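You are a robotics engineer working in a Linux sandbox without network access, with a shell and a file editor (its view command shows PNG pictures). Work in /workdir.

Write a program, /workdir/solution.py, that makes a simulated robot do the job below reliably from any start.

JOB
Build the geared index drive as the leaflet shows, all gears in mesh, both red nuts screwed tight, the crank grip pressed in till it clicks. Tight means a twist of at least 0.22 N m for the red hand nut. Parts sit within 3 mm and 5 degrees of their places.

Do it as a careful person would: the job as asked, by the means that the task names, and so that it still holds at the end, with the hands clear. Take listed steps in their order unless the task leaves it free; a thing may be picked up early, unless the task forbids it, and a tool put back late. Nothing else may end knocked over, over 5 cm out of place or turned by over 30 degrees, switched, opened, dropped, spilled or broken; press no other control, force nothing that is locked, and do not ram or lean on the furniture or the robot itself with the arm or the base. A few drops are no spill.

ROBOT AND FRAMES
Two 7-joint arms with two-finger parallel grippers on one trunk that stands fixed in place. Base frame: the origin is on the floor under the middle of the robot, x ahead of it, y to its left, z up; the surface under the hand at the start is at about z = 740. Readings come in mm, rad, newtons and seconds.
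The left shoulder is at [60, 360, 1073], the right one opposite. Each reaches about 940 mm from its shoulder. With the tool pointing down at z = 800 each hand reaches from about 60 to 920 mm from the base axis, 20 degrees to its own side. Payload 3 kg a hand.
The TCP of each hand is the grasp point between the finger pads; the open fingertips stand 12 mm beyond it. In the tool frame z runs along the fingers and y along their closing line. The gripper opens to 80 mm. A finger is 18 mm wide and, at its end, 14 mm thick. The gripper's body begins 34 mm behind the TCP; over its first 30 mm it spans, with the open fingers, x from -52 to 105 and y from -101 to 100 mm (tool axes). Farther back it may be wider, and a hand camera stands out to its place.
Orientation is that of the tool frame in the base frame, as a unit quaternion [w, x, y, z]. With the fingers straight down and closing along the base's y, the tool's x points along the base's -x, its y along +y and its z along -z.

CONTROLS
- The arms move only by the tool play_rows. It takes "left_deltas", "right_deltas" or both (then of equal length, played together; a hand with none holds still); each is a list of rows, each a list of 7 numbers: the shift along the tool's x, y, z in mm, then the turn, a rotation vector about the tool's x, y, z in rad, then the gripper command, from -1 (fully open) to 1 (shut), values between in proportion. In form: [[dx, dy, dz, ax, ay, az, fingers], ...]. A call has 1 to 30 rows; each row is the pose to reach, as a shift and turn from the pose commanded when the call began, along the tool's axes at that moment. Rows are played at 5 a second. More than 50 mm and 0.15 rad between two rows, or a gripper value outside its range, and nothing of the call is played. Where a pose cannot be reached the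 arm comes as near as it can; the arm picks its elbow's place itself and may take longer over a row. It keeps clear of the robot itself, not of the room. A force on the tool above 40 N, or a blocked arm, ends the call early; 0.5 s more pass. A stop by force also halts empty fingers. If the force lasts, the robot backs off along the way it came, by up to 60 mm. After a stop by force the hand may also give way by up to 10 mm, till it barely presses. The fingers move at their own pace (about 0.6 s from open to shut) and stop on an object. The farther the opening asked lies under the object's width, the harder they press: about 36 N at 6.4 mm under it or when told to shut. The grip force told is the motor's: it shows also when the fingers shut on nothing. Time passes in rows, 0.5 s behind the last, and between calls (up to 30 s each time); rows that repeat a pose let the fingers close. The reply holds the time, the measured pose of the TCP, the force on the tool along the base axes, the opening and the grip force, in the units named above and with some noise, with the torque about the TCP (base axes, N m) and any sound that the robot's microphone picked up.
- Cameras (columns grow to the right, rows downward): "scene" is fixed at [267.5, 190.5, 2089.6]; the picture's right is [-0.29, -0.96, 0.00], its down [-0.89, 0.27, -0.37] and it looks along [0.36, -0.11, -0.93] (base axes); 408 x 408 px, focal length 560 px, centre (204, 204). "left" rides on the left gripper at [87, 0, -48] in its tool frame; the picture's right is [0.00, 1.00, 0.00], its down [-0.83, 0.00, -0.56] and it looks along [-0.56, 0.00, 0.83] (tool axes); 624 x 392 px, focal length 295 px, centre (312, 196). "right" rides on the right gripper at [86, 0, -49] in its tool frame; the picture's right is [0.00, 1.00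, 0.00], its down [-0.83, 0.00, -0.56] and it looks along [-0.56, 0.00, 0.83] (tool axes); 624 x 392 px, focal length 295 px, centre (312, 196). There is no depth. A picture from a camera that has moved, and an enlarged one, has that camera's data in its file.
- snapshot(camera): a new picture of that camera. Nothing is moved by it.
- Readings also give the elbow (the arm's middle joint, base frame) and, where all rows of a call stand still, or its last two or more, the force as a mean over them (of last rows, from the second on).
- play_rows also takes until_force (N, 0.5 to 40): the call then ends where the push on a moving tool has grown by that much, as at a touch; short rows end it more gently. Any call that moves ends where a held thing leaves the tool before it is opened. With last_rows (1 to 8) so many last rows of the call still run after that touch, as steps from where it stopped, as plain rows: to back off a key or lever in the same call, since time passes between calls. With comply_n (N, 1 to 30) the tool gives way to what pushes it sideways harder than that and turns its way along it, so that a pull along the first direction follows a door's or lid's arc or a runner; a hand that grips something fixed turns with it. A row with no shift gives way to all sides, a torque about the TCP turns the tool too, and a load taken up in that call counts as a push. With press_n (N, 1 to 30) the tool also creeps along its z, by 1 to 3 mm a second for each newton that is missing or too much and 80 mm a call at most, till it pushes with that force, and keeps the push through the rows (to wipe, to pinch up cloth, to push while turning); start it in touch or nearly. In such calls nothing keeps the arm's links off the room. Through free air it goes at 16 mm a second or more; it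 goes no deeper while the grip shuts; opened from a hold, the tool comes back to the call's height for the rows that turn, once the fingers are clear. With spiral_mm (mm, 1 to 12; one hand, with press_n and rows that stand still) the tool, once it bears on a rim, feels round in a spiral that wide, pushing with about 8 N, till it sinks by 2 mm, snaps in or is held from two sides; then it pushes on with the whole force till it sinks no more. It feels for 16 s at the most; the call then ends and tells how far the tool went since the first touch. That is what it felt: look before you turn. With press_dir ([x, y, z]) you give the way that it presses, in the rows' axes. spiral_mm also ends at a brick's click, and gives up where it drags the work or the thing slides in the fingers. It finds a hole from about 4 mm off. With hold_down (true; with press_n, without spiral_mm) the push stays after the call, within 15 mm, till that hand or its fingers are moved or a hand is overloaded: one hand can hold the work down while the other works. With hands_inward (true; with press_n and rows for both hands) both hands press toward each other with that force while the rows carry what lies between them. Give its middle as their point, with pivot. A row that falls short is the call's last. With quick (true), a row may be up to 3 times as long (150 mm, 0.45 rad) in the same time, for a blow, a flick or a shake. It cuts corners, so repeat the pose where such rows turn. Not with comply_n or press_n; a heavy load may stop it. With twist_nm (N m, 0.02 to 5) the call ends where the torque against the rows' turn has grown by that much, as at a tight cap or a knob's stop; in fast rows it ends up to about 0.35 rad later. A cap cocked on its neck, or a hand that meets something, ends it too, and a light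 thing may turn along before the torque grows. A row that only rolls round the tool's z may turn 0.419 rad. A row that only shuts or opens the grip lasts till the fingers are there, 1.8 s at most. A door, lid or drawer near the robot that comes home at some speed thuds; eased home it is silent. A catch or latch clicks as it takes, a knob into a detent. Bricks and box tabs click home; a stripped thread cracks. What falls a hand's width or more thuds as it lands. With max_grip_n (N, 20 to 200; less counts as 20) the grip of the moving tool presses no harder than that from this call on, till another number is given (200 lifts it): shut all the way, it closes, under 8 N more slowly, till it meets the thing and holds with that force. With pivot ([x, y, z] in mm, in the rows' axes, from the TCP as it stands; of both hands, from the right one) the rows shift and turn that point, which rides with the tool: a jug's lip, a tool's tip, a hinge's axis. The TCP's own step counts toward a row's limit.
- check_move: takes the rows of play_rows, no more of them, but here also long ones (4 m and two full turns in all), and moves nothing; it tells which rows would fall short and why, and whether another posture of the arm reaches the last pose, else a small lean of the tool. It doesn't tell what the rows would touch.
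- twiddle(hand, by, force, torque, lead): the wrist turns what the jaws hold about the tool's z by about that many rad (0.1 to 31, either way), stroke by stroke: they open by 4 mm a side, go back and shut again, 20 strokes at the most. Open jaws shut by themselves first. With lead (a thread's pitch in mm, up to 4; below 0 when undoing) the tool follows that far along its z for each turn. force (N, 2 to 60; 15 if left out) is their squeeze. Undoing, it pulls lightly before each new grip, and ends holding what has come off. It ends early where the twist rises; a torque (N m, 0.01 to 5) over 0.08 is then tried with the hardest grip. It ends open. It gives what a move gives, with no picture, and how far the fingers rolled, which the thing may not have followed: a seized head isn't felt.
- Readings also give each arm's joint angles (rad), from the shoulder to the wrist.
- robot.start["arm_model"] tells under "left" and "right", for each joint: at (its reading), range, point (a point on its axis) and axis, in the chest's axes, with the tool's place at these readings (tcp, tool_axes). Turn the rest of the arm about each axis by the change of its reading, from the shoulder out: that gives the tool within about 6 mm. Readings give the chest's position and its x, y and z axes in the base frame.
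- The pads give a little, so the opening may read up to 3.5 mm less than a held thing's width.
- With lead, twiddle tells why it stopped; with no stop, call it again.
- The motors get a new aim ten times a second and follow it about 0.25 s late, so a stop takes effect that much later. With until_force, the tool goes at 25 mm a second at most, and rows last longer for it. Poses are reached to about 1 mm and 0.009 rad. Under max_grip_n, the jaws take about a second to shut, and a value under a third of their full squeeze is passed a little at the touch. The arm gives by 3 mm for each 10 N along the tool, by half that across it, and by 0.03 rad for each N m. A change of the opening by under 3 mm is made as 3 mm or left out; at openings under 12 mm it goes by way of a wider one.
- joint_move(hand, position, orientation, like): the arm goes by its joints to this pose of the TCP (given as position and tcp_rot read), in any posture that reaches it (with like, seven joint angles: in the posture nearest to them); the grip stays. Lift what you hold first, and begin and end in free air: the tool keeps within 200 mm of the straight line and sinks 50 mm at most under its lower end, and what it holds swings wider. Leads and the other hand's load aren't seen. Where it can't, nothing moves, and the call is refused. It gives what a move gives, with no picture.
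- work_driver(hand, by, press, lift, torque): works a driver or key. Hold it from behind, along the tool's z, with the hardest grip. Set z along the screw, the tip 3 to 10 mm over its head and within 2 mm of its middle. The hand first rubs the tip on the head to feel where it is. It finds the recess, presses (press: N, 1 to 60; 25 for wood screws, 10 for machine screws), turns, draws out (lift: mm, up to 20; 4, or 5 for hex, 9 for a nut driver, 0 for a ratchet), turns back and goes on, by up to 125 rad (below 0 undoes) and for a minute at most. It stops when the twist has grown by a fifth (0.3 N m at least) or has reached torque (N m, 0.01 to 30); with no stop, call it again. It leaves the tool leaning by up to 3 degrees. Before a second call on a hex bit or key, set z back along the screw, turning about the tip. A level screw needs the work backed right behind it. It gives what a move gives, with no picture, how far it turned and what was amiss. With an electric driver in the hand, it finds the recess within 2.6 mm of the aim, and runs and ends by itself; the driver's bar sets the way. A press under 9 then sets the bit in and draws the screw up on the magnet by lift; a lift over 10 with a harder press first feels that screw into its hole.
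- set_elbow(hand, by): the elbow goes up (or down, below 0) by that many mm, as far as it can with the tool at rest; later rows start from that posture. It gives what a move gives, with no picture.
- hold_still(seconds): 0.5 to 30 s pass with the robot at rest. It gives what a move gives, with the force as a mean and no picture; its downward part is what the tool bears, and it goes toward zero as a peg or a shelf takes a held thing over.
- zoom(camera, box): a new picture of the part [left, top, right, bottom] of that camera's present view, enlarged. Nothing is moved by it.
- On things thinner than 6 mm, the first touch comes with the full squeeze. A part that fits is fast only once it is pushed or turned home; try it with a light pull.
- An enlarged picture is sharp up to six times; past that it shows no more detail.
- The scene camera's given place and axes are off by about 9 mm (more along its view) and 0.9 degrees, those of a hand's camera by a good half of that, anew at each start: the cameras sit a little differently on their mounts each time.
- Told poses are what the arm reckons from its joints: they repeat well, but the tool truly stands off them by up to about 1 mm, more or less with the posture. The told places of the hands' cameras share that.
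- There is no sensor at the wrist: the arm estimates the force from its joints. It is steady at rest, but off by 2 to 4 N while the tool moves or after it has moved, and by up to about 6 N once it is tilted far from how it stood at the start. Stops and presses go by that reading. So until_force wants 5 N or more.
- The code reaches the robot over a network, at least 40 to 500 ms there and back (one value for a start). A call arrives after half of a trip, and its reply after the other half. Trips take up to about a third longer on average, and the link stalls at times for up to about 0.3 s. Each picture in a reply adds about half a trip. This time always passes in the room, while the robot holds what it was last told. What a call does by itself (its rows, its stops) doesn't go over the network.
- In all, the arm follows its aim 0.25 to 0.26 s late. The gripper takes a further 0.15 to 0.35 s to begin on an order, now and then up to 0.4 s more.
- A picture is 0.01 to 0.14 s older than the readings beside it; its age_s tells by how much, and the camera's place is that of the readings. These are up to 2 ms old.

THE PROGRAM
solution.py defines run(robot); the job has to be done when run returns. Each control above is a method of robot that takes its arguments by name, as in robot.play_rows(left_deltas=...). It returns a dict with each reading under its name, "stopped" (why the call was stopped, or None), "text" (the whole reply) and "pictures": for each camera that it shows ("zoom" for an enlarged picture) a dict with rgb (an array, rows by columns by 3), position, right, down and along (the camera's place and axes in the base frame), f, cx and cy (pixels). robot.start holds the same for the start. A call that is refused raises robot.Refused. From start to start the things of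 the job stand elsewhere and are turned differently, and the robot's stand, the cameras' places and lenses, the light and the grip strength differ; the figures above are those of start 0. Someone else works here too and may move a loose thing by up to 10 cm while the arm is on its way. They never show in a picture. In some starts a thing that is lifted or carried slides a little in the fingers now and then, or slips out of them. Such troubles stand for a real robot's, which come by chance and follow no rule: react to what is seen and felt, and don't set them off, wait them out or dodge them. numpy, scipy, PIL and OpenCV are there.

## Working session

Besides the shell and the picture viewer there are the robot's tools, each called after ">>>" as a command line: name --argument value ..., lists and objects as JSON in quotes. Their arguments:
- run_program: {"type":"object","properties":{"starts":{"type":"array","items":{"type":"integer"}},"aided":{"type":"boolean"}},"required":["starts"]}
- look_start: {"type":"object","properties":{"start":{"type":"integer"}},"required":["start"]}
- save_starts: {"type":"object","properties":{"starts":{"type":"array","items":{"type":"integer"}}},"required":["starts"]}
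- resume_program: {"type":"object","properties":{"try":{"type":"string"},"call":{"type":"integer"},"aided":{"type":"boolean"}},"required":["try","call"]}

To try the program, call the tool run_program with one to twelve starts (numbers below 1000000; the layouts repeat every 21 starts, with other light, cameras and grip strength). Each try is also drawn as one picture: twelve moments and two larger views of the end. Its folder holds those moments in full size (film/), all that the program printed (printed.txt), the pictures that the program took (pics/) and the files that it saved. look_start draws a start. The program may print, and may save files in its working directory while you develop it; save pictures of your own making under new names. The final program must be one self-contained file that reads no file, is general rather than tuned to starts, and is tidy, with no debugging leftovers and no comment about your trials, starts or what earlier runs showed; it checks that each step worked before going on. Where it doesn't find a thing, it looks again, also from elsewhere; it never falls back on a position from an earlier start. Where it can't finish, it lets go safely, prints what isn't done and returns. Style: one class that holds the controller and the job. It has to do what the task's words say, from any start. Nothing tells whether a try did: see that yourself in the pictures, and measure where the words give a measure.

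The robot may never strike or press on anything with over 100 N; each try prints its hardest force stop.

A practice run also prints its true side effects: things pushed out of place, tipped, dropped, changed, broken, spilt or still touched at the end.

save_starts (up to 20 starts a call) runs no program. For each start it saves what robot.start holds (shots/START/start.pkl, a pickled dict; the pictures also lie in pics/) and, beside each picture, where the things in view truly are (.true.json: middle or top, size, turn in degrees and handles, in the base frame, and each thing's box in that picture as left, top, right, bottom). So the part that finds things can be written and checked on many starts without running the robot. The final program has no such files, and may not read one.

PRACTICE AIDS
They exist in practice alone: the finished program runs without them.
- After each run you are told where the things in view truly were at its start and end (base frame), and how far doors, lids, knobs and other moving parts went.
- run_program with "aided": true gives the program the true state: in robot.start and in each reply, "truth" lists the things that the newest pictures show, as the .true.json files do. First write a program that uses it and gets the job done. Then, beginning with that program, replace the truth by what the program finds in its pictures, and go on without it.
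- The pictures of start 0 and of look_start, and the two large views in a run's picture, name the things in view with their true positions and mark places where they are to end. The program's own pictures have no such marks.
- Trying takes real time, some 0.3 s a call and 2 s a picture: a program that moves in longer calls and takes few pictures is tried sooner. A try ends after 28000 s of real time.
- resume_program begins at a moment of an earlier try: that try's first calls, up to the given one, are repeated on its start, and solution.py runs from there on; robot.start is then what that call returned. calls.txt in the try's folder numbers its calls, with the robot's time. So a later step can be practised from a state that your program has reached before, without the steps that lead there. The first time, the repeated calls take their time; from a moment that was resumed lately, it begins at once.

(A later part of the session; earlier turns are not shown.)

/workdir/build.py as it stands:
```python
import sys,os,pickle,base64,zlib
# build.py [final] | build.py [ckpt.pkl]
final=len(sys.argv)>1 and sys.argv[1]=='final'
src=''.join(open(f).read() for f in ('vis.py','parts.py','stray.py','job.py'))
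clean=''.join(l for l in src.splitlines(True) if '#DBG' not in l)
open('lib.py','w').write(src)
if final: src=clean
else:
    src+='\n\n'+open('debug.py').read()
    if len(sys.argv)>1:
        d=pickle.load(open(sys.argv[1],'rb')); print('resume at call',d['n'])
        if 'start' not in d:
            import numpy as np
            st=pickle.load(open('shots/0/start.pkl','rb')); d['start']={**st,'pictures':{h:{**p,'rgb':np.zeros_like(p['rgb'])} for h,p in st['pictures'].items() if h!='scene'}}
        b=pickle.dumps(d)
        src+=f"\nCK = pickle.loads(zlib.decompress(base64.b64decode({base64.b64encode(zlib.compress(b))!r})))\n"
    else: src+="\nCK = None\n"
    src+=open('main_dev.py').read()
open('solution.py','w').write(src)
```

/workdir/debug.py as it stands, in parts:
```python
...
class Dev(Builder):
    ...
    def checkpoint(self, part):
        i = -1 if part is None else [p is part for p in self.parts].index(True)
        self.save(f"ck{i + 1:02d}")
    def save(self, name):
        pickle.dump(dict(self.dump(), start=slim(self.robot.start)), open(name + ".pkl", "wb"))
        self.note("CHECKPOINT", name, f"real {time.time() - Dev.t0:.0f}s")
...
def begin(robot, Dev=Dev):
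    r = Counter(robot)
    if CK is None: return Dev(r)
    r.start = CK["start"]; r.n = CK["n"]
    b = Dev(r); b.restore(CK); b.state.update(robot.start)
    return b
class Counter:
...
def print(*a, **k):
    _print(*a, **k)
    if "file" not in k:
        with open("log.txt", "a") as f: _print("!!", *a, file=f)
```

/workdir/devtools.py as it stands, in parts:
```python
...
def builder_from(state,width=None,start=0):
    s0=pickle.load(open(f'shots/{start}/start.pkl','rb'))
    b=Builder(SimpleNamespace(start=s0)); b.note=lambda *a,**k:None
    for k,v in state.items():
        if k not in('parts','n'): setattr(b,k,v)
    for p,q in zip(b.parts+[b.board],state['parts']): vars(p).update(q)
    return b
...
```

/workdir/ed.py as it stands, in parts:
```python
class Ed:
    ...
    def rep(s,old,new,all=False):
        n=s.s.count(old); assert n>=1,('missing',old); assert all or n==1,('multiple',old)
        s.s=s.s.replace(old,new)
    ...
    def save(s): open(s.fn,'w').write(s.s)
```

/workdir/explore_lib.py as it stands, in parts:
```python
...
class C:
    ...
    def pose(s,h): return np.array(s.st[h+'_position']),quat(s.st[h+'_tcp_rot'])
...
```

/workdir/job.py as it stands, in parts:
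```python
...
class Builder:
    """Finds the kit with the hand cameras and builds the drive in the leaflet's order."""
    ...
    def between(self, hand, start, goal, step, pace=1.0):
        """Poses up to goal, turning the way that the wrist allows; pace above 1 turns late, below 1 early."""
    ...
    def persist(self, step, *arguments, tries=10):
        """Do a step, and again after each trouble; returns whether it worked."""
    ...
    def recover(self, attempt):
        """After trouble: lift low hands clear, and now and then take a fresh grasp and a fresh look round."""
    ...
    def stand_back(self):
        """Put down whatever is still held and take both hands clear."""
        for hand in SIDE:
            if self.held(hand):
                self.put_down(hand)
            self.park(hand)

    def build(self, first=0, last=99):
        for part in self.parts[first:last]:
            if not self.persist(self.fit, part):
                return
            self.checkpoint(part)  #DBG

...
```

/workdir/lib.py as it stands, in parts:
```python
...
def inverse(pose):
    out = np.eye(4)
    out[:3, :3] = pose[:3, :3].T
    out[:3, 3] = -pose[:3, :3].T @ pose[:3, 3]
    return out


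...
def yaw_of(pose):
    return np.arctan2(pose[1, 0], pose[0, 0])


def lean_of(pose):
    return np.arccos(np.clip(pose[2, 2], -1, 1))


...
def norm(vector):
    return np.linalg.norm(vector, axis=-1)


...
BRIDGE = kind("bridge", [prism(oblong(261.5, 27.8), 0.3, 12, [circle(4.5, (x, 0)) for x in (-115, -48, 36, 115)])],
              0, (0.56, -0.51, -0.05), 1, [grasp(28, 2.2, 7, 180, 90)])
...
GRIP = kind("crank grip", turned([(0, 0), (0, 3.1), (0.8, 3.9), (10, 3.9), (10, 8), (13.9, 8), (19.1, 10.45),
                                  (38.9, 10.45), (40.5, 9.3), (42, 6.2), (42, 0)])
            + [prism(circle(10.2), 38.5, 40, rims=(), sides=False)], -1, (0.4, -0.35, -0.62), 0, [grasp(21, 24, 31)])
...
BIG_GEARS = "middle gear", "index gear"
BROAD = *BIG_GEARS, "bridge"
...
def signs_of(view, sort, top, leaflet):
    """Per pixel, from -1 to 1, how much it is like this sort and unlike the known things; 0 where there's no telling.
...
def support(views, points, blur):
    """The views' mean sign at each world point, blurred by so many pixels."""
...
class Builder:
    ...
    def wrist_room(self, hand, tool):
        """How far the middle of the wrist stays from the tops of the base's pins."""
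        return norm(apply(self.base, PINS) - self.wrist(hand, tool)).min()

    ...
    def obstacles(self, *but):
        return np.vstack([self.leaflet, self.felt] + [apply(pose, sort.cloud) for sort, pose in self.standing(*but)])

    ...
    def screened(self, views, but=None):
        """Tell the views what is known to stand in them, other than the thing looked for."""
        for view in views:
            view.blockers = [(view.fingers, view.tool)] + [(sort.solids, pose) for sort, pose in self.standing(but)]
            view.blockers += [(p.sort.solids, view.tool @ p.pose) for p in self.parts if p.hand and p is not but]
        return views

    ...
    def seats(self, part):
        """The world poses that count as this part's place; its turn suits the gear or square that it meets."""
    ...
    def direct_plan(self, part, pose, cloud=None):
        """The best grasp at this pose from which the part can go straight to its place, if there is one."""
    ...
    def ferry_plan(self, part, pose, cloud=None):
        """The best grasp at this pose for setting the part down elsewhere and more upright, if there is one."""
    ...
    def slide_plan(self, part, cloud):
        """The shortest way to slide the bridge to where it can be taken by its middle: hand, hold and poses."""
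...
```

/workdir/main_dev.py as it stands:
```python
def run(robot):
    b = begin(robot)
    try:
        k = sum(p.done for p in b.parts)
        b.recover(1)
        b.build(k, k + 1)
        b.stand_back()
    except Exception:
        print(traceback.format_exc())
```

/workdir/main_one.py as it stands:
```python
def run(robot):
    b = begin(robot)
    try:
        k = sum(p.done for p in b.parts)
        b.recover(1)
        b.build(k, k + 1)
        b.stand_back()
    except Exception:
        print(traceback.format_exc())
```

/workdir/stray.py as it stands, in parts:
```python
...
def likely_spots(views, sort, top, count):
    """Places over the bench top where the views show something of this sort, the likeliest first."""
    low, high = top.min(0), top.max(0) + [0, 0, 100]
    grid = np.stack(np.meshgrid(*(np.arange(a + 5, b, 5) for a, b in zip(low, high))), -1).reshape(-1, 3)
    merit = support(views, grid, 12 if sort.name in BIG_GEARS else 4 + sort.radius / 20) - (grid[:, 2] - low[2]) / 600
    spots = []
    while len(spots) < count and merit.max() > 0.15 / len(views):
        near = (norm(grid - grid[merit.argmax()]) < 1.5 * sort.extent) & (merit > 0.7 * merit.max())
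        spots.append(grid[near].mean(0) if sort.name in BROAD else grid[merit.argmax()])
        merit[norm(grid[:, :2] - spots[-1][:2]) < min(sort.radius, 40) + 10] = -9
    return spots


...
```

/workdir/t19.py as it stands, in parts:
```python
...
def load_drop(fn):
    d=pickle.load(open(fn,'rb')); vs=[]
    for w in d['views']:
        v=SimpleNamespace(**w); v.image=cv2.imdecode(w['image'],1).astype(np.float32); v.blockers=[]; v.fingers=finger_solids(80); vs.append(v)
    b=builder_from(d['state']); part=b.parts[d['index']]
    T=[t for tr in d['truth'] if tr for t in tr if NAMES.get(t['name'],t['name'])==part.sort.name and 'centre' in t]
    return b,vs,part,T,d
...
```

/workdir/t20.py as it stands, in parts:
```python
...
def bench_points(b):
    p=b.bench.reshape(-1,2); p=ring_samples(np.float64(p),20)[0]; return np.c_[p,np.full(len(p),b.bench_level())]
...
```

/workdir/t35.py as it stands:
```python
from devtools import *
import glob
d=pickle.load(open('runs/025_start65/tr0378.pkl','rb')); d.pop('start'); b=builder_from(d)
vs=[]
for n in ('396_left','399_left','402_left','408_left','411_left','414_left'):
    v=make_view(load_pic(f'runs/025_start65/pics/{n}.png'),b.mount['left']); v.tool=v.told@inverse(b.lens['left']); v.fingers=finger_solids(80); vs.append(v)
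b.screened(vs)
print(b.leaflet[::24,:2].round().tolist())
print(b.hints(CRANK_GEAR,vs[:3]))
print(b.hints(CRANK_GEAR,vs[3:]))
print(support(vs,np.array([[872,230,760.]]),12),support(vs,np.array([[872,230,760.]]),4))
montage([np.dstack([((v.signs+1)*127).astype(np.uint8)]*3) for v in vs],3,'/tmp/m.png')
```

```bash
cd /workdir && cat t20.py | head -40; cat > t36.py <<'E'
import os; os.environ['OMP_NUM_THREADS']='1'; os.environ['OPENBLAS_NUM_THREADS']='1'
from t20 import *
import lib
def spots_with(views, sort, top, count, blur):
    low, high = top.min(0), top.max(0) + [0, 0, 100]
    grid = np.stack(np.meshgrid(*(np.arange(a + 5, b, 5) for a, b in zip(low, high))), -1).reshape(-1, 3)
    merit = np.mean([support(views, grid, b) for b in blur],axis=0) - (grid[:, 2] - low[2]) / 600
    spots = []
    while len(spots) < count and merit.max() > 0.15 / len(views):
        near = (norm(grid - grid[merit.argmax()]) < 1.5 * sort.extent) & (merit > 0.7 * merit.max())
        spots.append(grid[near].mean(0) if sort.name in BROAD else grid[merit.argmax()])
        merit[norm(grid[:, :2] - spots[-1][:2]) < min(sort.radius, 40) + 10] = -9
    return spots
for fn in sorted(glob.glob('runs/018_start*/drop*.pkl')):
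    b,vs,part,T,d=load_drop(fn); b.screened(vs); a=d['answer']; sort=part.sort
    if a['centre'][2]<700 or sort.radius<15: continue
    top=bench_points(b)
    for v in vs: v.signs=signs_of(v,sort,top,b.leaflet)
    out=[]
    for blur in ([np.clip(sort.radius/2.5,4,12)],[4+sort.radius/20],[4],[4,np.clip(sort.radius/2.5,4,12)]):
        sp=spots_with(vs,sort,top,4,blur); ds=[norm(s-a['centre']) for s in sp]
        k=[i for i,x in enumerate(ds) if x<15+sort.radius*0.5]
        out.append(f"#{k[0]} {ds[k[0]]:3.0f}" if k else f"MISS{len(sp)} ")
    print(fn[14:16],fn[-6:-4],f"{sort.name:12s} t{a['tilt']:3d}",*out,sep=' | ',flush=True)
E
python t36.py
```

```text
from t19 import *
def bench_points(b):
    p=b.bench.reshape(-1,2); p=ring_samples(np.float64(p),20)[0]; return np.c_[p,np.full(len(p),b.bench_level())]
if __name__=='__main__':
    ims=[]
    for c in sys.argv[1:]:
        b,vs,part,T,d=load_drop(f'runs/018_start{c[:2]}/drop{c[3:]}.pkl'); b.screened(vs)
        v=vs[0]; s=signs_of(v,part.sort,bench_points(b),b.leaflet)
        im=np.dstack([(s*127+127)]*3).astype(np.uint8); p=project(v,np.array(d['answer']['centre'])); cv2.circle(im,tuple(p.round().astype(int)),40,(255,0,0))
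        cv2.putText(im,part.sort.name,(5,20),0,.7,(255,255,0),2)
        ims+=[cv2.resize(x,None,fx=.55,fy=.55,interpolation=cv2.INTER_AREA) for x in (v.image.astype(np.uint8),im)]
    montage(ims,4,'pics/m.png')
42 | 02 | index gear   t  0 | #0  15 | #0  11 | #0  11 | #0  11
42 | 03 | nut          t 41 | #0   9 | #0  11 | #0  11 | #0  11
42 | 05 | pinion       t  0 | #0   9 | #0  16 | #0  18 | #0  13
42 | 08 | nut          t180 | #1   5 | #1   8 | #0  11 | #1   8
42 | 11 | crank arm    t  0 | #0  21 | #0  18 | #0  18 | #0  18
42 | 12 | middle gear  t  1 | #0  16 | #0  12 | #0  11 | #0  13
43 | 01 | pinion       t 19 | #0  20 | #0  23 | #0  23 | #0  23
43 | 02 | crank arm    t  0 | #0  10 | #0  10 | #0  12 | #0   6
43 | 04 | index gear   t  0 | #0  20 | #0   8 | #0   5 | #0  10
43 | 08 | crank gear   t125 | #0  11 | #0  18 | #0  20 | #0  17
44 | 01 | crank arm    t 24 | #0  12 | #0  12 | #0   8 | #0  12
44 | 02 | nut          t180 | #0   4 | #0   7 | #0  11 | #0   7
44 | 05 | nut          t  0 | #0   6 | #0   6 | #0   9 | #0   6
44 | 08 | middle gear  t  0 | #0   6 | #0   4 | #0   4 | #0   4
44 | 09 | index gear   t 12 | #0   2 | #0   2 | #0   4 | #0   1
44 | 10 | pinion       t  0 | #0  21 | #0  15 | #0  15 | #0  22
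45 | 02 | middle gear  t180 | #1  28 | #0  41 | #1  34 | #2  36
45 | 04 | nut          t180 | #0   6 | #0  14 | #0  10 | #0  14
45 | 05 | crank arm    t  0 | #0  13 | #0  12 | #0  12 | #0  12
45 | 06 | pinion       t180 | #0  20 | #0  14 | #0  14 | #0  18
45 | 07 | nut          t155 | #0   7 | #0  11 | #0  10 | #0   7
45 | 09 | crank gear   t125 | #0  10 | #0  15 | #0  15 | #0  10
46 | 01 | nut          t180 | #1   7 | #1  11 | #1  11 | #1  11
46 | 02 | pinion       t  0 | #0   8 | #0  13 | #0  14 | #0  13
46 | 03 | crank arm    t  0 | #0  10 | #0   9 | #0  13 | #0   9
46 | 05 | index gear   t 11 | #0   5 | #0   4 | #0   4 | #0   3
46 | 07 | crank gear   t  0 | #0  10 | #0   8 | #0   8 | #0   6
46 | 10 | middle gear  t  0 | #0  21 | #0  19 | #0  17 | #0  18
47 | 00 | middle gear  t  0 | #0  12 | #0  10 | #0   9 | #0  11
47 | 02 | crank arm    t  0 | #0   9 | #0   9 | #0  11 | #0   9
47 | 03 | nut          t180 | #0   4 | #0   6 | #0  11 | #0   6
47 | 05 | pinion       t180 | #0  20 | #0  16 | #0  16 | #0  13
47 | 07 | nut          t 90 | #0   5 | #0   5 | #0  10 | #0   5
47 | 08 | crank gear   t  0 | #0  11 | #0  13 | #0  17 | #0  11
48 | 00 | index gear   t170 | #0  18 | #0  21 | #0  22 | #0  20
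48 | 01 | crank gear   t125 | #0  15 | #0  15 | #0  16 | #0  12
48 | 03 | crank arm    t 13 | #0   7 | #0   6 | #0   6 | #0   6
48 | 09 | pinion       t  0 | #1   9 | #0  14 | #0  14 | #0  14
49 | 00 | nut          t 36 | #0   9 | #0   7 | #0  13 | #0  10
49 | 01 | crank arm    t  0 | #0   8 | #0  10 | #0   7 | #0   9
49 | 02 | middle gear  t180 | #0  20 | #0  22 | #0  23 | #0  22
49 | 06 | pinion       t  0 | #0   6 | #0  15 | #0  18 | #0  16
49 | 07 | index gear   t180 | #0  24 | #0  25 | #0  26 | #0  25
49 | 08 | crank gear   t  0 | #0  14 | #0  17 | #0  18 | #0  14
```

```bash
cd /workdir && python - <<'E'
from ed import Ed
e=Ed('stray.py')
e.rep("    merit = support(views, grid, 12 if sort.name in BIG_GEARS else 4 + sort.radius / 20) - (grid[:, 2] - low[2]) / 600\n",
"    blurs = 4, np.clip(sort.radius / 2.5, 4, 12)\n    merit = np.mean([support(views, grid, blur) for blur in blurs], axis=0) - (grid[:, 2] - low[2]) / 600\n")
e.save()
E
python build.py && python t35.py | tail -3; cat t25.py; echo ----; cat t26.py; ls runs; cat sl.sh lg.sh
```

```text
[array([872.665, 227.793, 755.951])]
[array([867.665, 227.793, 755.951])]
[-0.11] [0.71]
from devtools import *
import sys,time
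for s in sys.argv[1:]:
    d=pickle.load(open(f'runs/017_start{s}/ck00.pkl','rb')); d.pop('start'); b=builder_from(d); out=[]; t=time.time()
    for p in b.parts:
        plan=b.direct_plan(p,p.pose)
        if plan: out.append(f'{p.sort.name[:7]}:D{plan[1].tilt}')
        elif p.sort is BRIDGE: out.append('slide')
        else:
            f=b.ferry_plan(p,p.pose); out.append(f'{p.sort.name[:7]}:F{f[1].tilt}' if f else f'{p.sort.name}:NONE{p.pose[:2,3].round()}')
        p.pose=inverse(b.base)@b.seats(p)[0]; p.fitted=True
    print(s,f'{time.time()-t:.0f}s',*out,flush=True)
----
from devtools import *
import sys,time
for s in range(21,31):
    d=pickle.load(open(f'runs/017_start{s}/ck00.pkl','rb')); d.pop('start'); b=builder_from(d); t=time.time()
    b.ferry=lambda p: print('  ferry',p.sort.name,p.pose[:3,3].round(), b.ferry_plan(p,p.pose)[1].tilt)
    b.make_room(); print(s,round(time.time()-t,1))
001_start0
003_start0
004_start0
005_start0
006_start0
007_start0
008_start0
009_start0
010_start0
011_start0
012_start0
013_start0
014_start0
015_start1
015_start2
015_start3
016_start21
016_start22
016_start23
016_start24
016_start25
016_start26
016_start27
016_start28
016_start29
016_start30
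016_start31
016_start32
017_start21
017_start22
017_start23
017_start24
017_start25
017_start26
017_start27
017_start28
017_start29
017_start30
018_start42
018_start43
018_start44
018_start45
018_start46
018_start47
018_start48
018_start49
019_start22
019_start24
019_start26
019_start27
020_start63
020_start64
020_start65
020_start66
020_start67
020_start68
020_start69
020_start70
020_start71
020_start72
020_start73
020_start84
021_start48
022_start48
023_start48
024_start72
025_start65
#!/bin/sh
# sl.sh run from to  (call numbers)
awk -v a=$2 -v b=$3 '{ if (match($0,/^\[[0-9]+ /)) n=substr($0,2,RLENGTH-2)+0; else if (match($0,/^   <[0-9]+ /)) n=substr($0,5,RLENGTH-5)+0; if (n>=a && n<=b) print }' runs/$1/log.txt | grep -v "  close\|CHECKPOINT tr\|\]  spot \|calibration view\|^\[[0-9 s]*\]  $" | W=${W:-200} ./lg.sh
#!/bin/sh
sed 's/; the commanded pose now lies on the row.s line, as far along as the tool got//g; s/the force on the tool changed by as much as was asked/TOUCH/g' "$@" | cut -c1-${W:-260}
```

```bash
cd /workdir && cat > t37.py <<'E'
from devtools import *
import sys,time
for s in sys.argv[1:]:
    d=pickle.load(open(f'runs/017_start{s}/ck00.pkl','rb')); d.pop('start'); b=builder_from(d); out=[]; t=time.time()
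    for p in b.parts:
        plan=b.direct_plan(p,p.pose)
        if plan: out.append(f'{p.sort.name[:7]}:D{plan[1].tilt}')
        elif p.sort is BRIDGE:
            loose = [q for q in b.loose(p) if q.sort is not GRIP and b.ferry_plan(q, q.pose)]
            t1=time.time(); plan=b.slide_plan(p,b.obstacles(p,*loose))
            if plan:
                hand,hold,poses=plan
                out.append(f'\n   slide {hand} from {p.pose[:2,3].round()} y{np.degrees(yaw_of(p.pose)):.0f} to {poses[-1][:2,3].round()} y{np.degrees(yaw_of(poses[-1])):.0f} spot {hold[0,3]:.0f} lean {180-np.degrees(lean_of(hold)):.0f} wrist {min(b.wrist_room(hand,q@hold) for q in poses):.0f} {time.time()-t1:.0f}s\n  ')
            else: out.append('\n  NOSLIDE\n')
        else:
            f=b.ferry_plan(p,p.pose); out.append(f'{p.sort.name[:7]}:F{f[1].tilt}' if f else f'{p.sort.name}:NONE{p.pose[:2,3].round()}')
        p.pose=inverse(b.base)@b.seats(p)[0]; p.fitted=True
    print(s,f'{time.time()-t:.0f}s',*out,flush=True)
E
(OMP_NUM_THREADS=1 python t37.py 21 22 23 24 25 > /tmp/a.txt &  OMP_NUM_THREADS=1 python t37.py 26 27 28 29 30 > /tmp/b.txt; wait); cat /tmp/a.txt /tmp/b.txt
```

```text
21 5s white s:D0 white s:D0 blue sp:D0 middle :D0 crank g:F22 pinion:F0 index g:D12 pillar:D0 pillar:D12 
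   slide left from [860.  20.] y-91 to [840. 320.] y-81 spot -103 lean 24 wrist 102 1s
   nut:F12 nut:D0 crank a:D12 crank g:D0
22 5s white s:D0 white s:D0 blue sp:D0 middle :D12 crank g:D0 pinion:F0 index g:D12 pillar:D0 pillar:D12 
   slide left from [864.  88.] y-91 to [834. 288.] y-71 spot -30 lean 24 wrist 101 1s
   nut:F0 nut:NONE[ 817. -124.] crank a:D0 crank g:D0
23 5s white s:D0 white s:D0 blue sp:D0 middle :D0 crank g:D0 pinion:F0 index g:D12 pillar:D0 pillar:D12 
   slide left from [878.  43.] y-87 to [838. 303.] y-77 spot -103 lean 24 wrist 99 1s
   nut:F0 nut:D0 crank a:F22 crank g:D0
24 5s white s:D0 white s:D0 blue sp:D0 middle :F0 crank g:D0 pinion:F0 index g:D12 pillar:D0 pillar:D12 
   slide left from [874.  82.] y-82 to [834. 282.] y-72 spot -85 lean 20 wrist 109 1s
   nut:NONE[858. -97.] nut:D0 crank a:D0 crank g:D0
25 4s white s:D0 white s:D0 blue sp:D0 middle :D0 crank g:D0 pinion:F0 index g:D12 pillar:D0 pillar:D12 
   slide left from [864.  25.] y-96 to [834. 305.] y-76 spot -60 lean 28 wrist 92 1s
   nut:F17 nut:D0 crank a:D0 crank g:D0
26 5s white s:D0 white s:D0 blue sp:D0 middle :D0 crank g:D0 pinion:F0 index g:D12 pillar:D0 pillar:D12 
   slide left from [867.  36.] y-90 to [837. 276.] y-70 spot -85 lean 24 wrist 100 1s
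   nut:F22 nut:D0 crank a:D0 crank g:D0
27 4s white s:D0 white s:D0 blue sp:D0 middle :D12 crank g:D0 pinion:F0 index g:D12 pillar:D0 pillar:D12 
   slide left from [898. 157.] y-85 to [838. 277.] y-75 spot -85 lean 24 wrist 120 0s
   nut:F-34 nut:D0 crank a:D0 crank g:D0
28 4s white s:D0 white s:D0 blue sp:D0 middle :D12 crank g:D0 pinion:F0 index g:D12 pillar:D0 pillar:D12 
   slide left from [879.  56.] y-99 to [839. 296.] y-79 spot -60 lean 32 wrist 79 1s
   nut:F22 nut:D0 crank a:D0 crank g:D0
29 4s white s:D0 white s:D0 blue sp:D0 middle :D12 crank g:D0 pinion:F0 index g:D12 pillar:D0 pillar:D12 
   slide left from [896.  83.] y-98 to [836. 303.] y-78 spot -103 lean 36 wrist 84 0s
   nut:F0 nut:D0 crank a:F-38 crank g:D0
30 4s white s:D0 white s:D0 blue sp:D0 middle :D12 crank g:F17 pinion:F0 index g:D12 pillar:D0 pillar:D12 
   slide left from [864.  97.] y-83 to [834. 297.] y-73 spot -60 lean 20 wrist 110 1s
   nut:F-26 nut:D12 crank a:D0 crank g:D0
```

```bash
cd /workdir && cp job.py job_v4.py && python - <<'E'
from ed import Ed
e=Ed('job.py')
e.between("    def build(self, first=0, last=99):", None, '''    def build(self):
        """Fit the parts in the leaflet's order, up to the first that won't go."""
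        for part in self.parts:
            if not part.done and not self.persist(self.fit, part):
                return
            self.checkpoint(part)  #DBG

    def run(self):
        if self.persist(self.survey, tries=3):
            self.checkpoint(None)  #DBG
            self.persist(self.make_room, tries=1)
            self.build()
        self.persist(self.stand_back, tries=3)
        missing = [part.sort.name for part in self.parts if not part.done]
        print("Not done: " + ", ".join(missing) if missing else "The drive is built.")


def run(robot):
    Builder(robot).run()
''')
e.save()
e=Ed('debug.py')
e.rep('''        i = -1 if part is None else [p is part for p in self.parts].index(True)
''','''        i = -1 if part is None else [p is part for p in self.parts].index(True)
        if self.resumed and i < self.resumed[0]: return
''')
e.rep('''    def save(self, name):''','''    resumed = None
    def survey(self):
        if not self.resumed or self.bench is None: super().survey()
    def make_room(self):
        if not self.resumed or not self.parts[0].done: super().make_room()
    def save(self, name):''')
e.rep("b.state.update(robot.start)\n","b.state.update(robot.start); b.resumed = [sum(p.done for p in b.parts)]\n")
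e.save()
open('main_one.py','w').write('''def run(robot):
    b = begin(robot)
    try:
        k = sum(p.done for p in b.parts)
        b.recover(1)
        b.persist(b.fit, b.parts[k])
        b.stand_back()
    except Exception:
        print(traceback.format_exc())
''')
E
cp main_std.py main_dev.py; python build.py; python -c "import solution"; cat vis.py
```

```text
from itertools import product
from types import SimpleNamespace

import cv2
import numpy as np
from scipy.ndimage import maximum_filter1d
from scipy.optimize import least_squares
from scipy.spatial.transform import Rotation

# ---------------------------------------------------------------- poses (4 x 4, mm)

def frame(at=(0, 0, 0), turn=(0, 0, 0)):
    """Pose from a position and a rotation vector."""
    pose = np.eye(4)
    pose[:3, :3] = cv2.Rodrigues(np.array(turn, float))[0]
    pose[:3, 3] = at
    return pose


def flat(x, y, z, yaw=0.0):
    """Upright pose, turned by yaw about the vertical."""
    return frame((x, y, z), (0, 0, yaw))


def inverse(pose):
    out = np.eye(4)
    out[:3, :3] = pose[:3, :3].T
    out[:3, 3] = -pose[:3, :3].T @ pose[:3, 3]
    return out


def apply(pose, points):
    return np.asarray(points, float) @ pose[:3, :3].T + pose[:3, 3]


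def turn_of(pose):
    return Rotation.from_matrix(pose[:3, :3]).as_rotvec()


def yaw_of(pose):
    return np.arctan2(pose[1, 0], pose[0, 0])


def lean_of(pose):
    return np.arccos(np.clip(pose[2, 2], -1, 1))


def wrap(angle, period=2 * np.pi):
    return (angle + period / 2) % period - period / 2


def norm(vector):
    return np.linalg.norm(vector, axis=-1)


# ---------------------------------------------------------------- shapes

def circle(radius, at=(0, 0)):
    a = np.linspace(0, 2 * np.pi, 48, endpoint=False)
    return np.c_[np.cos(a), np.sin(a)] * radius + at


def oblong(length, width, at=(0, 0)):
    return np.array([[1, 1], [-1, 1], [-1, -1], [1, -1]]) * [length / 2, width / 2] + at


def prism(outline, low, high, holes=(), rims=(0, 1), sides=True):
    """An outline drawn up from low to high; rims and sides name the edges that show."""
    origin = outline.min(0) - 1
    cell = max(0.2, np.ptp(outline, axis=0).max() / 700)
    size = np.ceil((outline.max(0) + 1 - origin) / cell).astype(int)
    mask = np.zeros(size[::-1], np.uint8)
    for ring, value in [(outline, 1)] + [(hole, 0) for hole in holes]:
        cv2.fillPoly(mask, [np.round((ring - origin) / cell * 16).astype(np.int32)], value, shift=4)
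    mask = cv2.erode(mask, np.ones((3, 3), np.uint8), iterations=2)
    return SimpleNamespace(outline=outline, holes=list(holes), low=low, high=high, rims=rims, sides=sides,
                           origin=origin, cell=cell, mask=mask, profile=None)


def turned(profile):
    """A shape turned from (z, radius) points: discs to hide what is behind it, and the profile for its outline."""
    discs = [prism(circle(min(a[1], b[1])), a[0], b[0], rims=(), sides=False)
             for a, b in zip(profile, profile[1:]) if b[0] - a[0] > 2]
    discs[0].profile = np.array(profile, float)
    return discs


def silhouette(profile, eye, step):
    """Points and tangents on the outline of a turned shape."""
    lengths = np.r_[0, np.cumsum(norm(np.diff(profile, axis=0)))]
    z, radii = (np.interp(np.union1d(lengths, np.arange(step / 2, lengths[-1], step)), lengths, v) for v in profile.T)
    rings = np.outer(radii, np.exp(1j * np.linspace(0, 2 * np.pi, max(24, int(60 / step)), endpoint=False)))
    mesh = np.dstack([rings.real, rings.imag, z[:, None] + 0 * rings.real])
    up, around = np.diff(mesh, axis=0), np.roll(mesh, -1, 1) - mesh
    facing = (np.cross(around[:-1] + around[1:], up) * (eye - mesh[:-1])).sum(2) > 0
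    sides, rims = facing != np.roll(facing, 1, 1), facing[1:] != facing[:-1]
    tangents = np.vstack([up[sides], around[1:-1][rims]])
    return np.vstack([(mesh[:-1] + up / 2)[sides], (mesh + around / 2)[1:-1][rims]]), tangents / norm(tangents)[:, None]


def ring_samples(ring, step):
    """Evenly spaced points and tangents round a closed line."""
    sides = np.roll(ring, -1, 0) - ring
    lengths = norm(sides)
    ends = np.cumsum(lengths)
    count = max(16, int(ends[-1] / step))
    along = (np.arange(count) + 0.5) * ends[-1] / count
    i = np.searchsorted(ends, along)
    tangents = sides[i] / lengths[i, None]
    return ring[i] + tangents * (along - ends[i] + lengths[i])[:, None], tangents


def edges_of(solids, eye, step):
    """Points and tangents on the edges of a shape, as seen from eye (in the shape's frame)."""
    points, tangents = [], []
    for solid in solids:
        if solid.profile is not None:
            p, t = silhouette(solid.profile, eye, step)
            points.append(p)
            tangents.append(t)
        for rim in solid.rims:
            for ring in [solid.outline] + solid.holes:
                p, t = ring_samples(ring, step)
                points.append(np.c_[p, np.full(len(p), (solid.low, solid.high)[rim])])
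                tangents.append(np.c_[t, np.zeros(len(t))])
        if not solid.sides:
            continue
        feet = solid.outline
        if len(feet) > 4:
            sides, rays = np.roll(feet, -1, 0) - feet, eye[:2] - feet
            facing = sides[:, 0] * rays[:, 1] > sides[:, 1] * rays[:, 0]
            feet = feet[facing != np.roll(facing, 1)]
        z = np.arange(solid.low + step, solid.high - step / 2, step)
        for foot in feet:
            points.append(np.c_[np.tile(foot, (len(z), 1)), z])
            tangents.append(np.tile([0., 0, 1], (len(z), 1)))
    return np.vstack(points), np.vstack(tangents)


def hidden(points, eye, solids):
    """Which points have one of the solids between them and the eye (all in the solids' frame)."""
    rays = eye - points
    rays[np.abs(rays) < 1e-6] = 1e-6
    out = np.zeros(len(points), bool)
    for solid in solids:
        a = (np.r_[solid.origin, solid.low + 0.3] - points) / rays
        b = (np.r_[solid.outline.max(0), solid.high - 0.3] - points) / rays
        enter = np.minimum(a, b).max(1).clip(0, None)
        leave = np.maximum(a, b).min(1).clip(None, 1)
        i = np.flatnonzero((leave > enter) & ~out)
        t = enter[i, None] + (leave - enter)[i, None] * np.linspace(0, 1, 24)
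        cells = np.rint((points[i, None, :2] + t[..., None] * rays[i, None, :2] - solid.origin) / solid.cell).astype(int)
        rows, columns = solid.mask.shape
        out[i] = solid.mask[cells[..., 1].clip(0, rows - 1), cells[..., 0].clip(0, columns - 1)].any(1)
    return out


# ---------------------------------------------------------------- pictures

def make_view(picture, mount=np.eye(4), blockers=()):
    """A picture with its camera's told pose, its corrected pose and what may hide things in it."""
    told = np.eye(4)
    axes = np.c_[picture["right"], picture["down"], picture["along"]]
    told[:3, :3] = Rotation.from_matrix(axes).as_matrix()
    told[:3, 3] = picture["position"]
    image = cv2.GaussianBlur(picture["rgb"].astype(np.float32), (0, 0), 0.8)
    return SimpleNamespace(image=image, told=told, pose=told @ mount, f=picture["f"], blockers=list(blockers),
                           centre=np.array([picture["cx"], picture["cy"]]) - 0.5, size=np.array(image.shape[1::-1]))


def project(view, points):
    local = apply(inverse(view.pose), points)
    return view.centre + view.f * local[..., :2] / local[..., 2:].clip(1, None)


def sample(image, pixels):
    pixels = np.ascontiguousarray(pixels, np.float32)
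    return cv2.remap(image, pixels, None, cv2.INTER_LINEAR, borderMode=cv2.BORDER_REPLICATE)


def in_sight(view, points, margin=4):
    """Which world points lie inside the picture with nothing known in front of them."""
    pixels = project(view, points)
    seen = np.all((pixels > margin) & (pixels < view.size - 1 - margin), axis=1)
    for solids, pose in view.blockers:
        back = inverse(pose)
        seen[seen] = ~hidden(apply(back, points[seen]), apply(back, view.pose[:3, 3]), solids)
    return seen


def visible_edges(view, solids, pose, spacing=5):
    """The shape's edge points that the view shows, their pixels and normals, and which run across the shape's x."""
    eye = apply(inverse(pose), view.pose[:3, 3])
    points, tangents = edges_of(solids, eye, max(0.6, spacing * norm(eye) / view.f))
    seen = in_sight(view, apply(pose, points))
    seen[seen] = ~hidden(points[seen], eye, solids)
    points, tangents = points[seen], tangents[seen]
    pixels = project(view, apply(pose, points))
    along = project(view, apply(pose, points + 0.1 * tangents)) - pixels
    along /= norm(along)[:, None] + 1e-9
    return points, pixels, np.c_[-along[:, 1], along[:, 0]], np.abs(tangents[:, 1]) > 0.6


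def edge_profiles(view, pixels, normals, reach):
    """Contrast across each edge point, in whole pixels out to reach on either side."""
    steps = np.arange(-reach - 1, reach + 2)
    line = pixels[:, None] + normals[:, None] * steps[:, None]
    side = normals[:, None, ::-1] * [1.2, -1.2]
    colour = (sample(view.image, line - side) + sample(view.image, line) + sample(view.image, line + side)) / 3
    return norm(colour[:, 2:] - colour[:, :-2]) / np.sqrt(colour[:, 1:-1].mean(2) + 40)


def nearest_edges(view, pixels, normals, reach):
    """Offset to the likeliest picture edge along each normal, and a weight that is 0 where none shows."""
    contrast = edge_profiles(view, pixels, normals, reach + 1)
    before, middle, after = contrast[:, :-2], contrast[:, 1:-1], contrast[:, 2:]
    steps = np.arange(-reach, reach + 1)
    merit = np.sqrt(middle) * ((middle >= before) & (middle > after)) * np.exp(-(steps / reach) ** 2)
    rows, i = np.arange(len(pixels)), merit.argmax(1)
    a, b, c = before[rows, i], middle[rows, i], after[rows, i]
    offsets = steps[i] + (0.5 * (a - c) / np.minimum(a - 2 * b + c, -1e-6)).clip(-0.5, 0.5)
    return offsets, ((b - 0.3) / 0.9).clip(0, 1) * (merit[rows, i] > 0)


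def edge_field(image):
    """The direction of the edge at each pixel as a doubled angle (cosine, sine), fading where the edge is weak."""
    gx, gy = (cv2.Sobel(image, cv2.CV_32F, *d, scale=0.25) for d in ((1, 0), (0, 1)))
    doubled = ((gx + 1j * gy) ** 2).sum(2)
    strength = np.sqrt(np.abs(doubled) / (image.mean(2) + 40))
    doubled *= np.minimum(1, strength / 1.5) / (np.abs(doubled) + 1e-6)
    return np.float32(np.dstack([doubled.real, doubled.imag]))


def likely_poses(view, solids, poses, shifts, count):
    """Of all the poses, each moved by all the shifts, those whose edges suit the picture best."""
    scale = min(1.0, 1.5 * norm(poses[0][:3, 3] - view.pose[:3, 3]) / view.f)
    small = cv2.resize(view.image, None, fx=scale, fy=scale, interpolation=cv2.INTER_AREA)
    field = cv2.GaussianBlur(edge_field(small), (0, 0), 0.8)
    found = []
    for pose in poses:
        points, _, normals, _ = visible_edges(view, solids, pose, 2 / scale)
        if len(points) > 8:
            pixels = (project(view, apply(pose, points) + shifts[:, None]) + 0.5) * scale - 0.5
            scores = ((sample(field, pixels) @ [1, 1j]) * (normals @ [1, -1j]) ** 2).real.sum(1) / (len(points) + 20)
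            found.append((scores.max(), frame(shifts[scores.argmax()]) @ pose))
    return [pose for _, pose in sorted(found, key=lambda f: -f[0])[:count]]


def fit_edges(views, solids, model, spread, reaches):
    """Fit parameters so that the shape's edges lie on those in the views.

    model(x, view) gives the shape's pose in that view; x starts at zero, within about spread.
    reaches are the search widths of the rounds in mm. Returns x and the share of edges that were met,
    in which those along and those across the shape count alike.
    """
    spread = np.array(spread, float)
    x = np.zeros(len(spread))
    share = 0.0
    for reach in reaches:
        slopes, rows = [], []
        for view in views:
            pose = model(x, view)
            points, pixels, normals, across = visible_edges(view, solids, pose)
            if len(points) < 8:
                continue
            world = apply(pose, points)
            per_mm = view.f / np.median(apply(inverse(view.pose), world)[:, 2])
            width = int(np.clip(round(reach * per_mm), 2, 60))
            offsets, weight = nearest_edges(view, pixels, normals, width)
            moved = [project(view, apply(model(x + d, view), points)) - pixels for d in np.diag(spread * 1e-3)]
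            slopes.append(np.array([(m * normals).sum(1) * 1e3 for m in moved]).T)
            rows.append([offsets, weight, np.full(len(points), 0.3 * width), across])
        if not slopes:
            return x, 0.0
        slope, (miss, weight, scale, across) = np.vstack(slopes), np.hstack(rows)
        step = np.zeros(len(x))
        for _ in range(6):
            w = weight / (1 + ((miss - slope @ step) / scale) ** 2) ** 2 / (2 * scale) ** 2
            step = np.linalg.solve((slope.T * w) @ slope + np.eye(len(x)), slope.T @ (w * miss) - x / spread)
        x = x + step * spread
        met = (np.abs(miss - slope @ step) < 1.6 * scale) * np.minimum(1, 2 * weight)
        share = np.sqrt(np.prod([met[across == side].sum() / (np.sum(across == side) + 1) for side in (0, 1)]))
    return x, share
```

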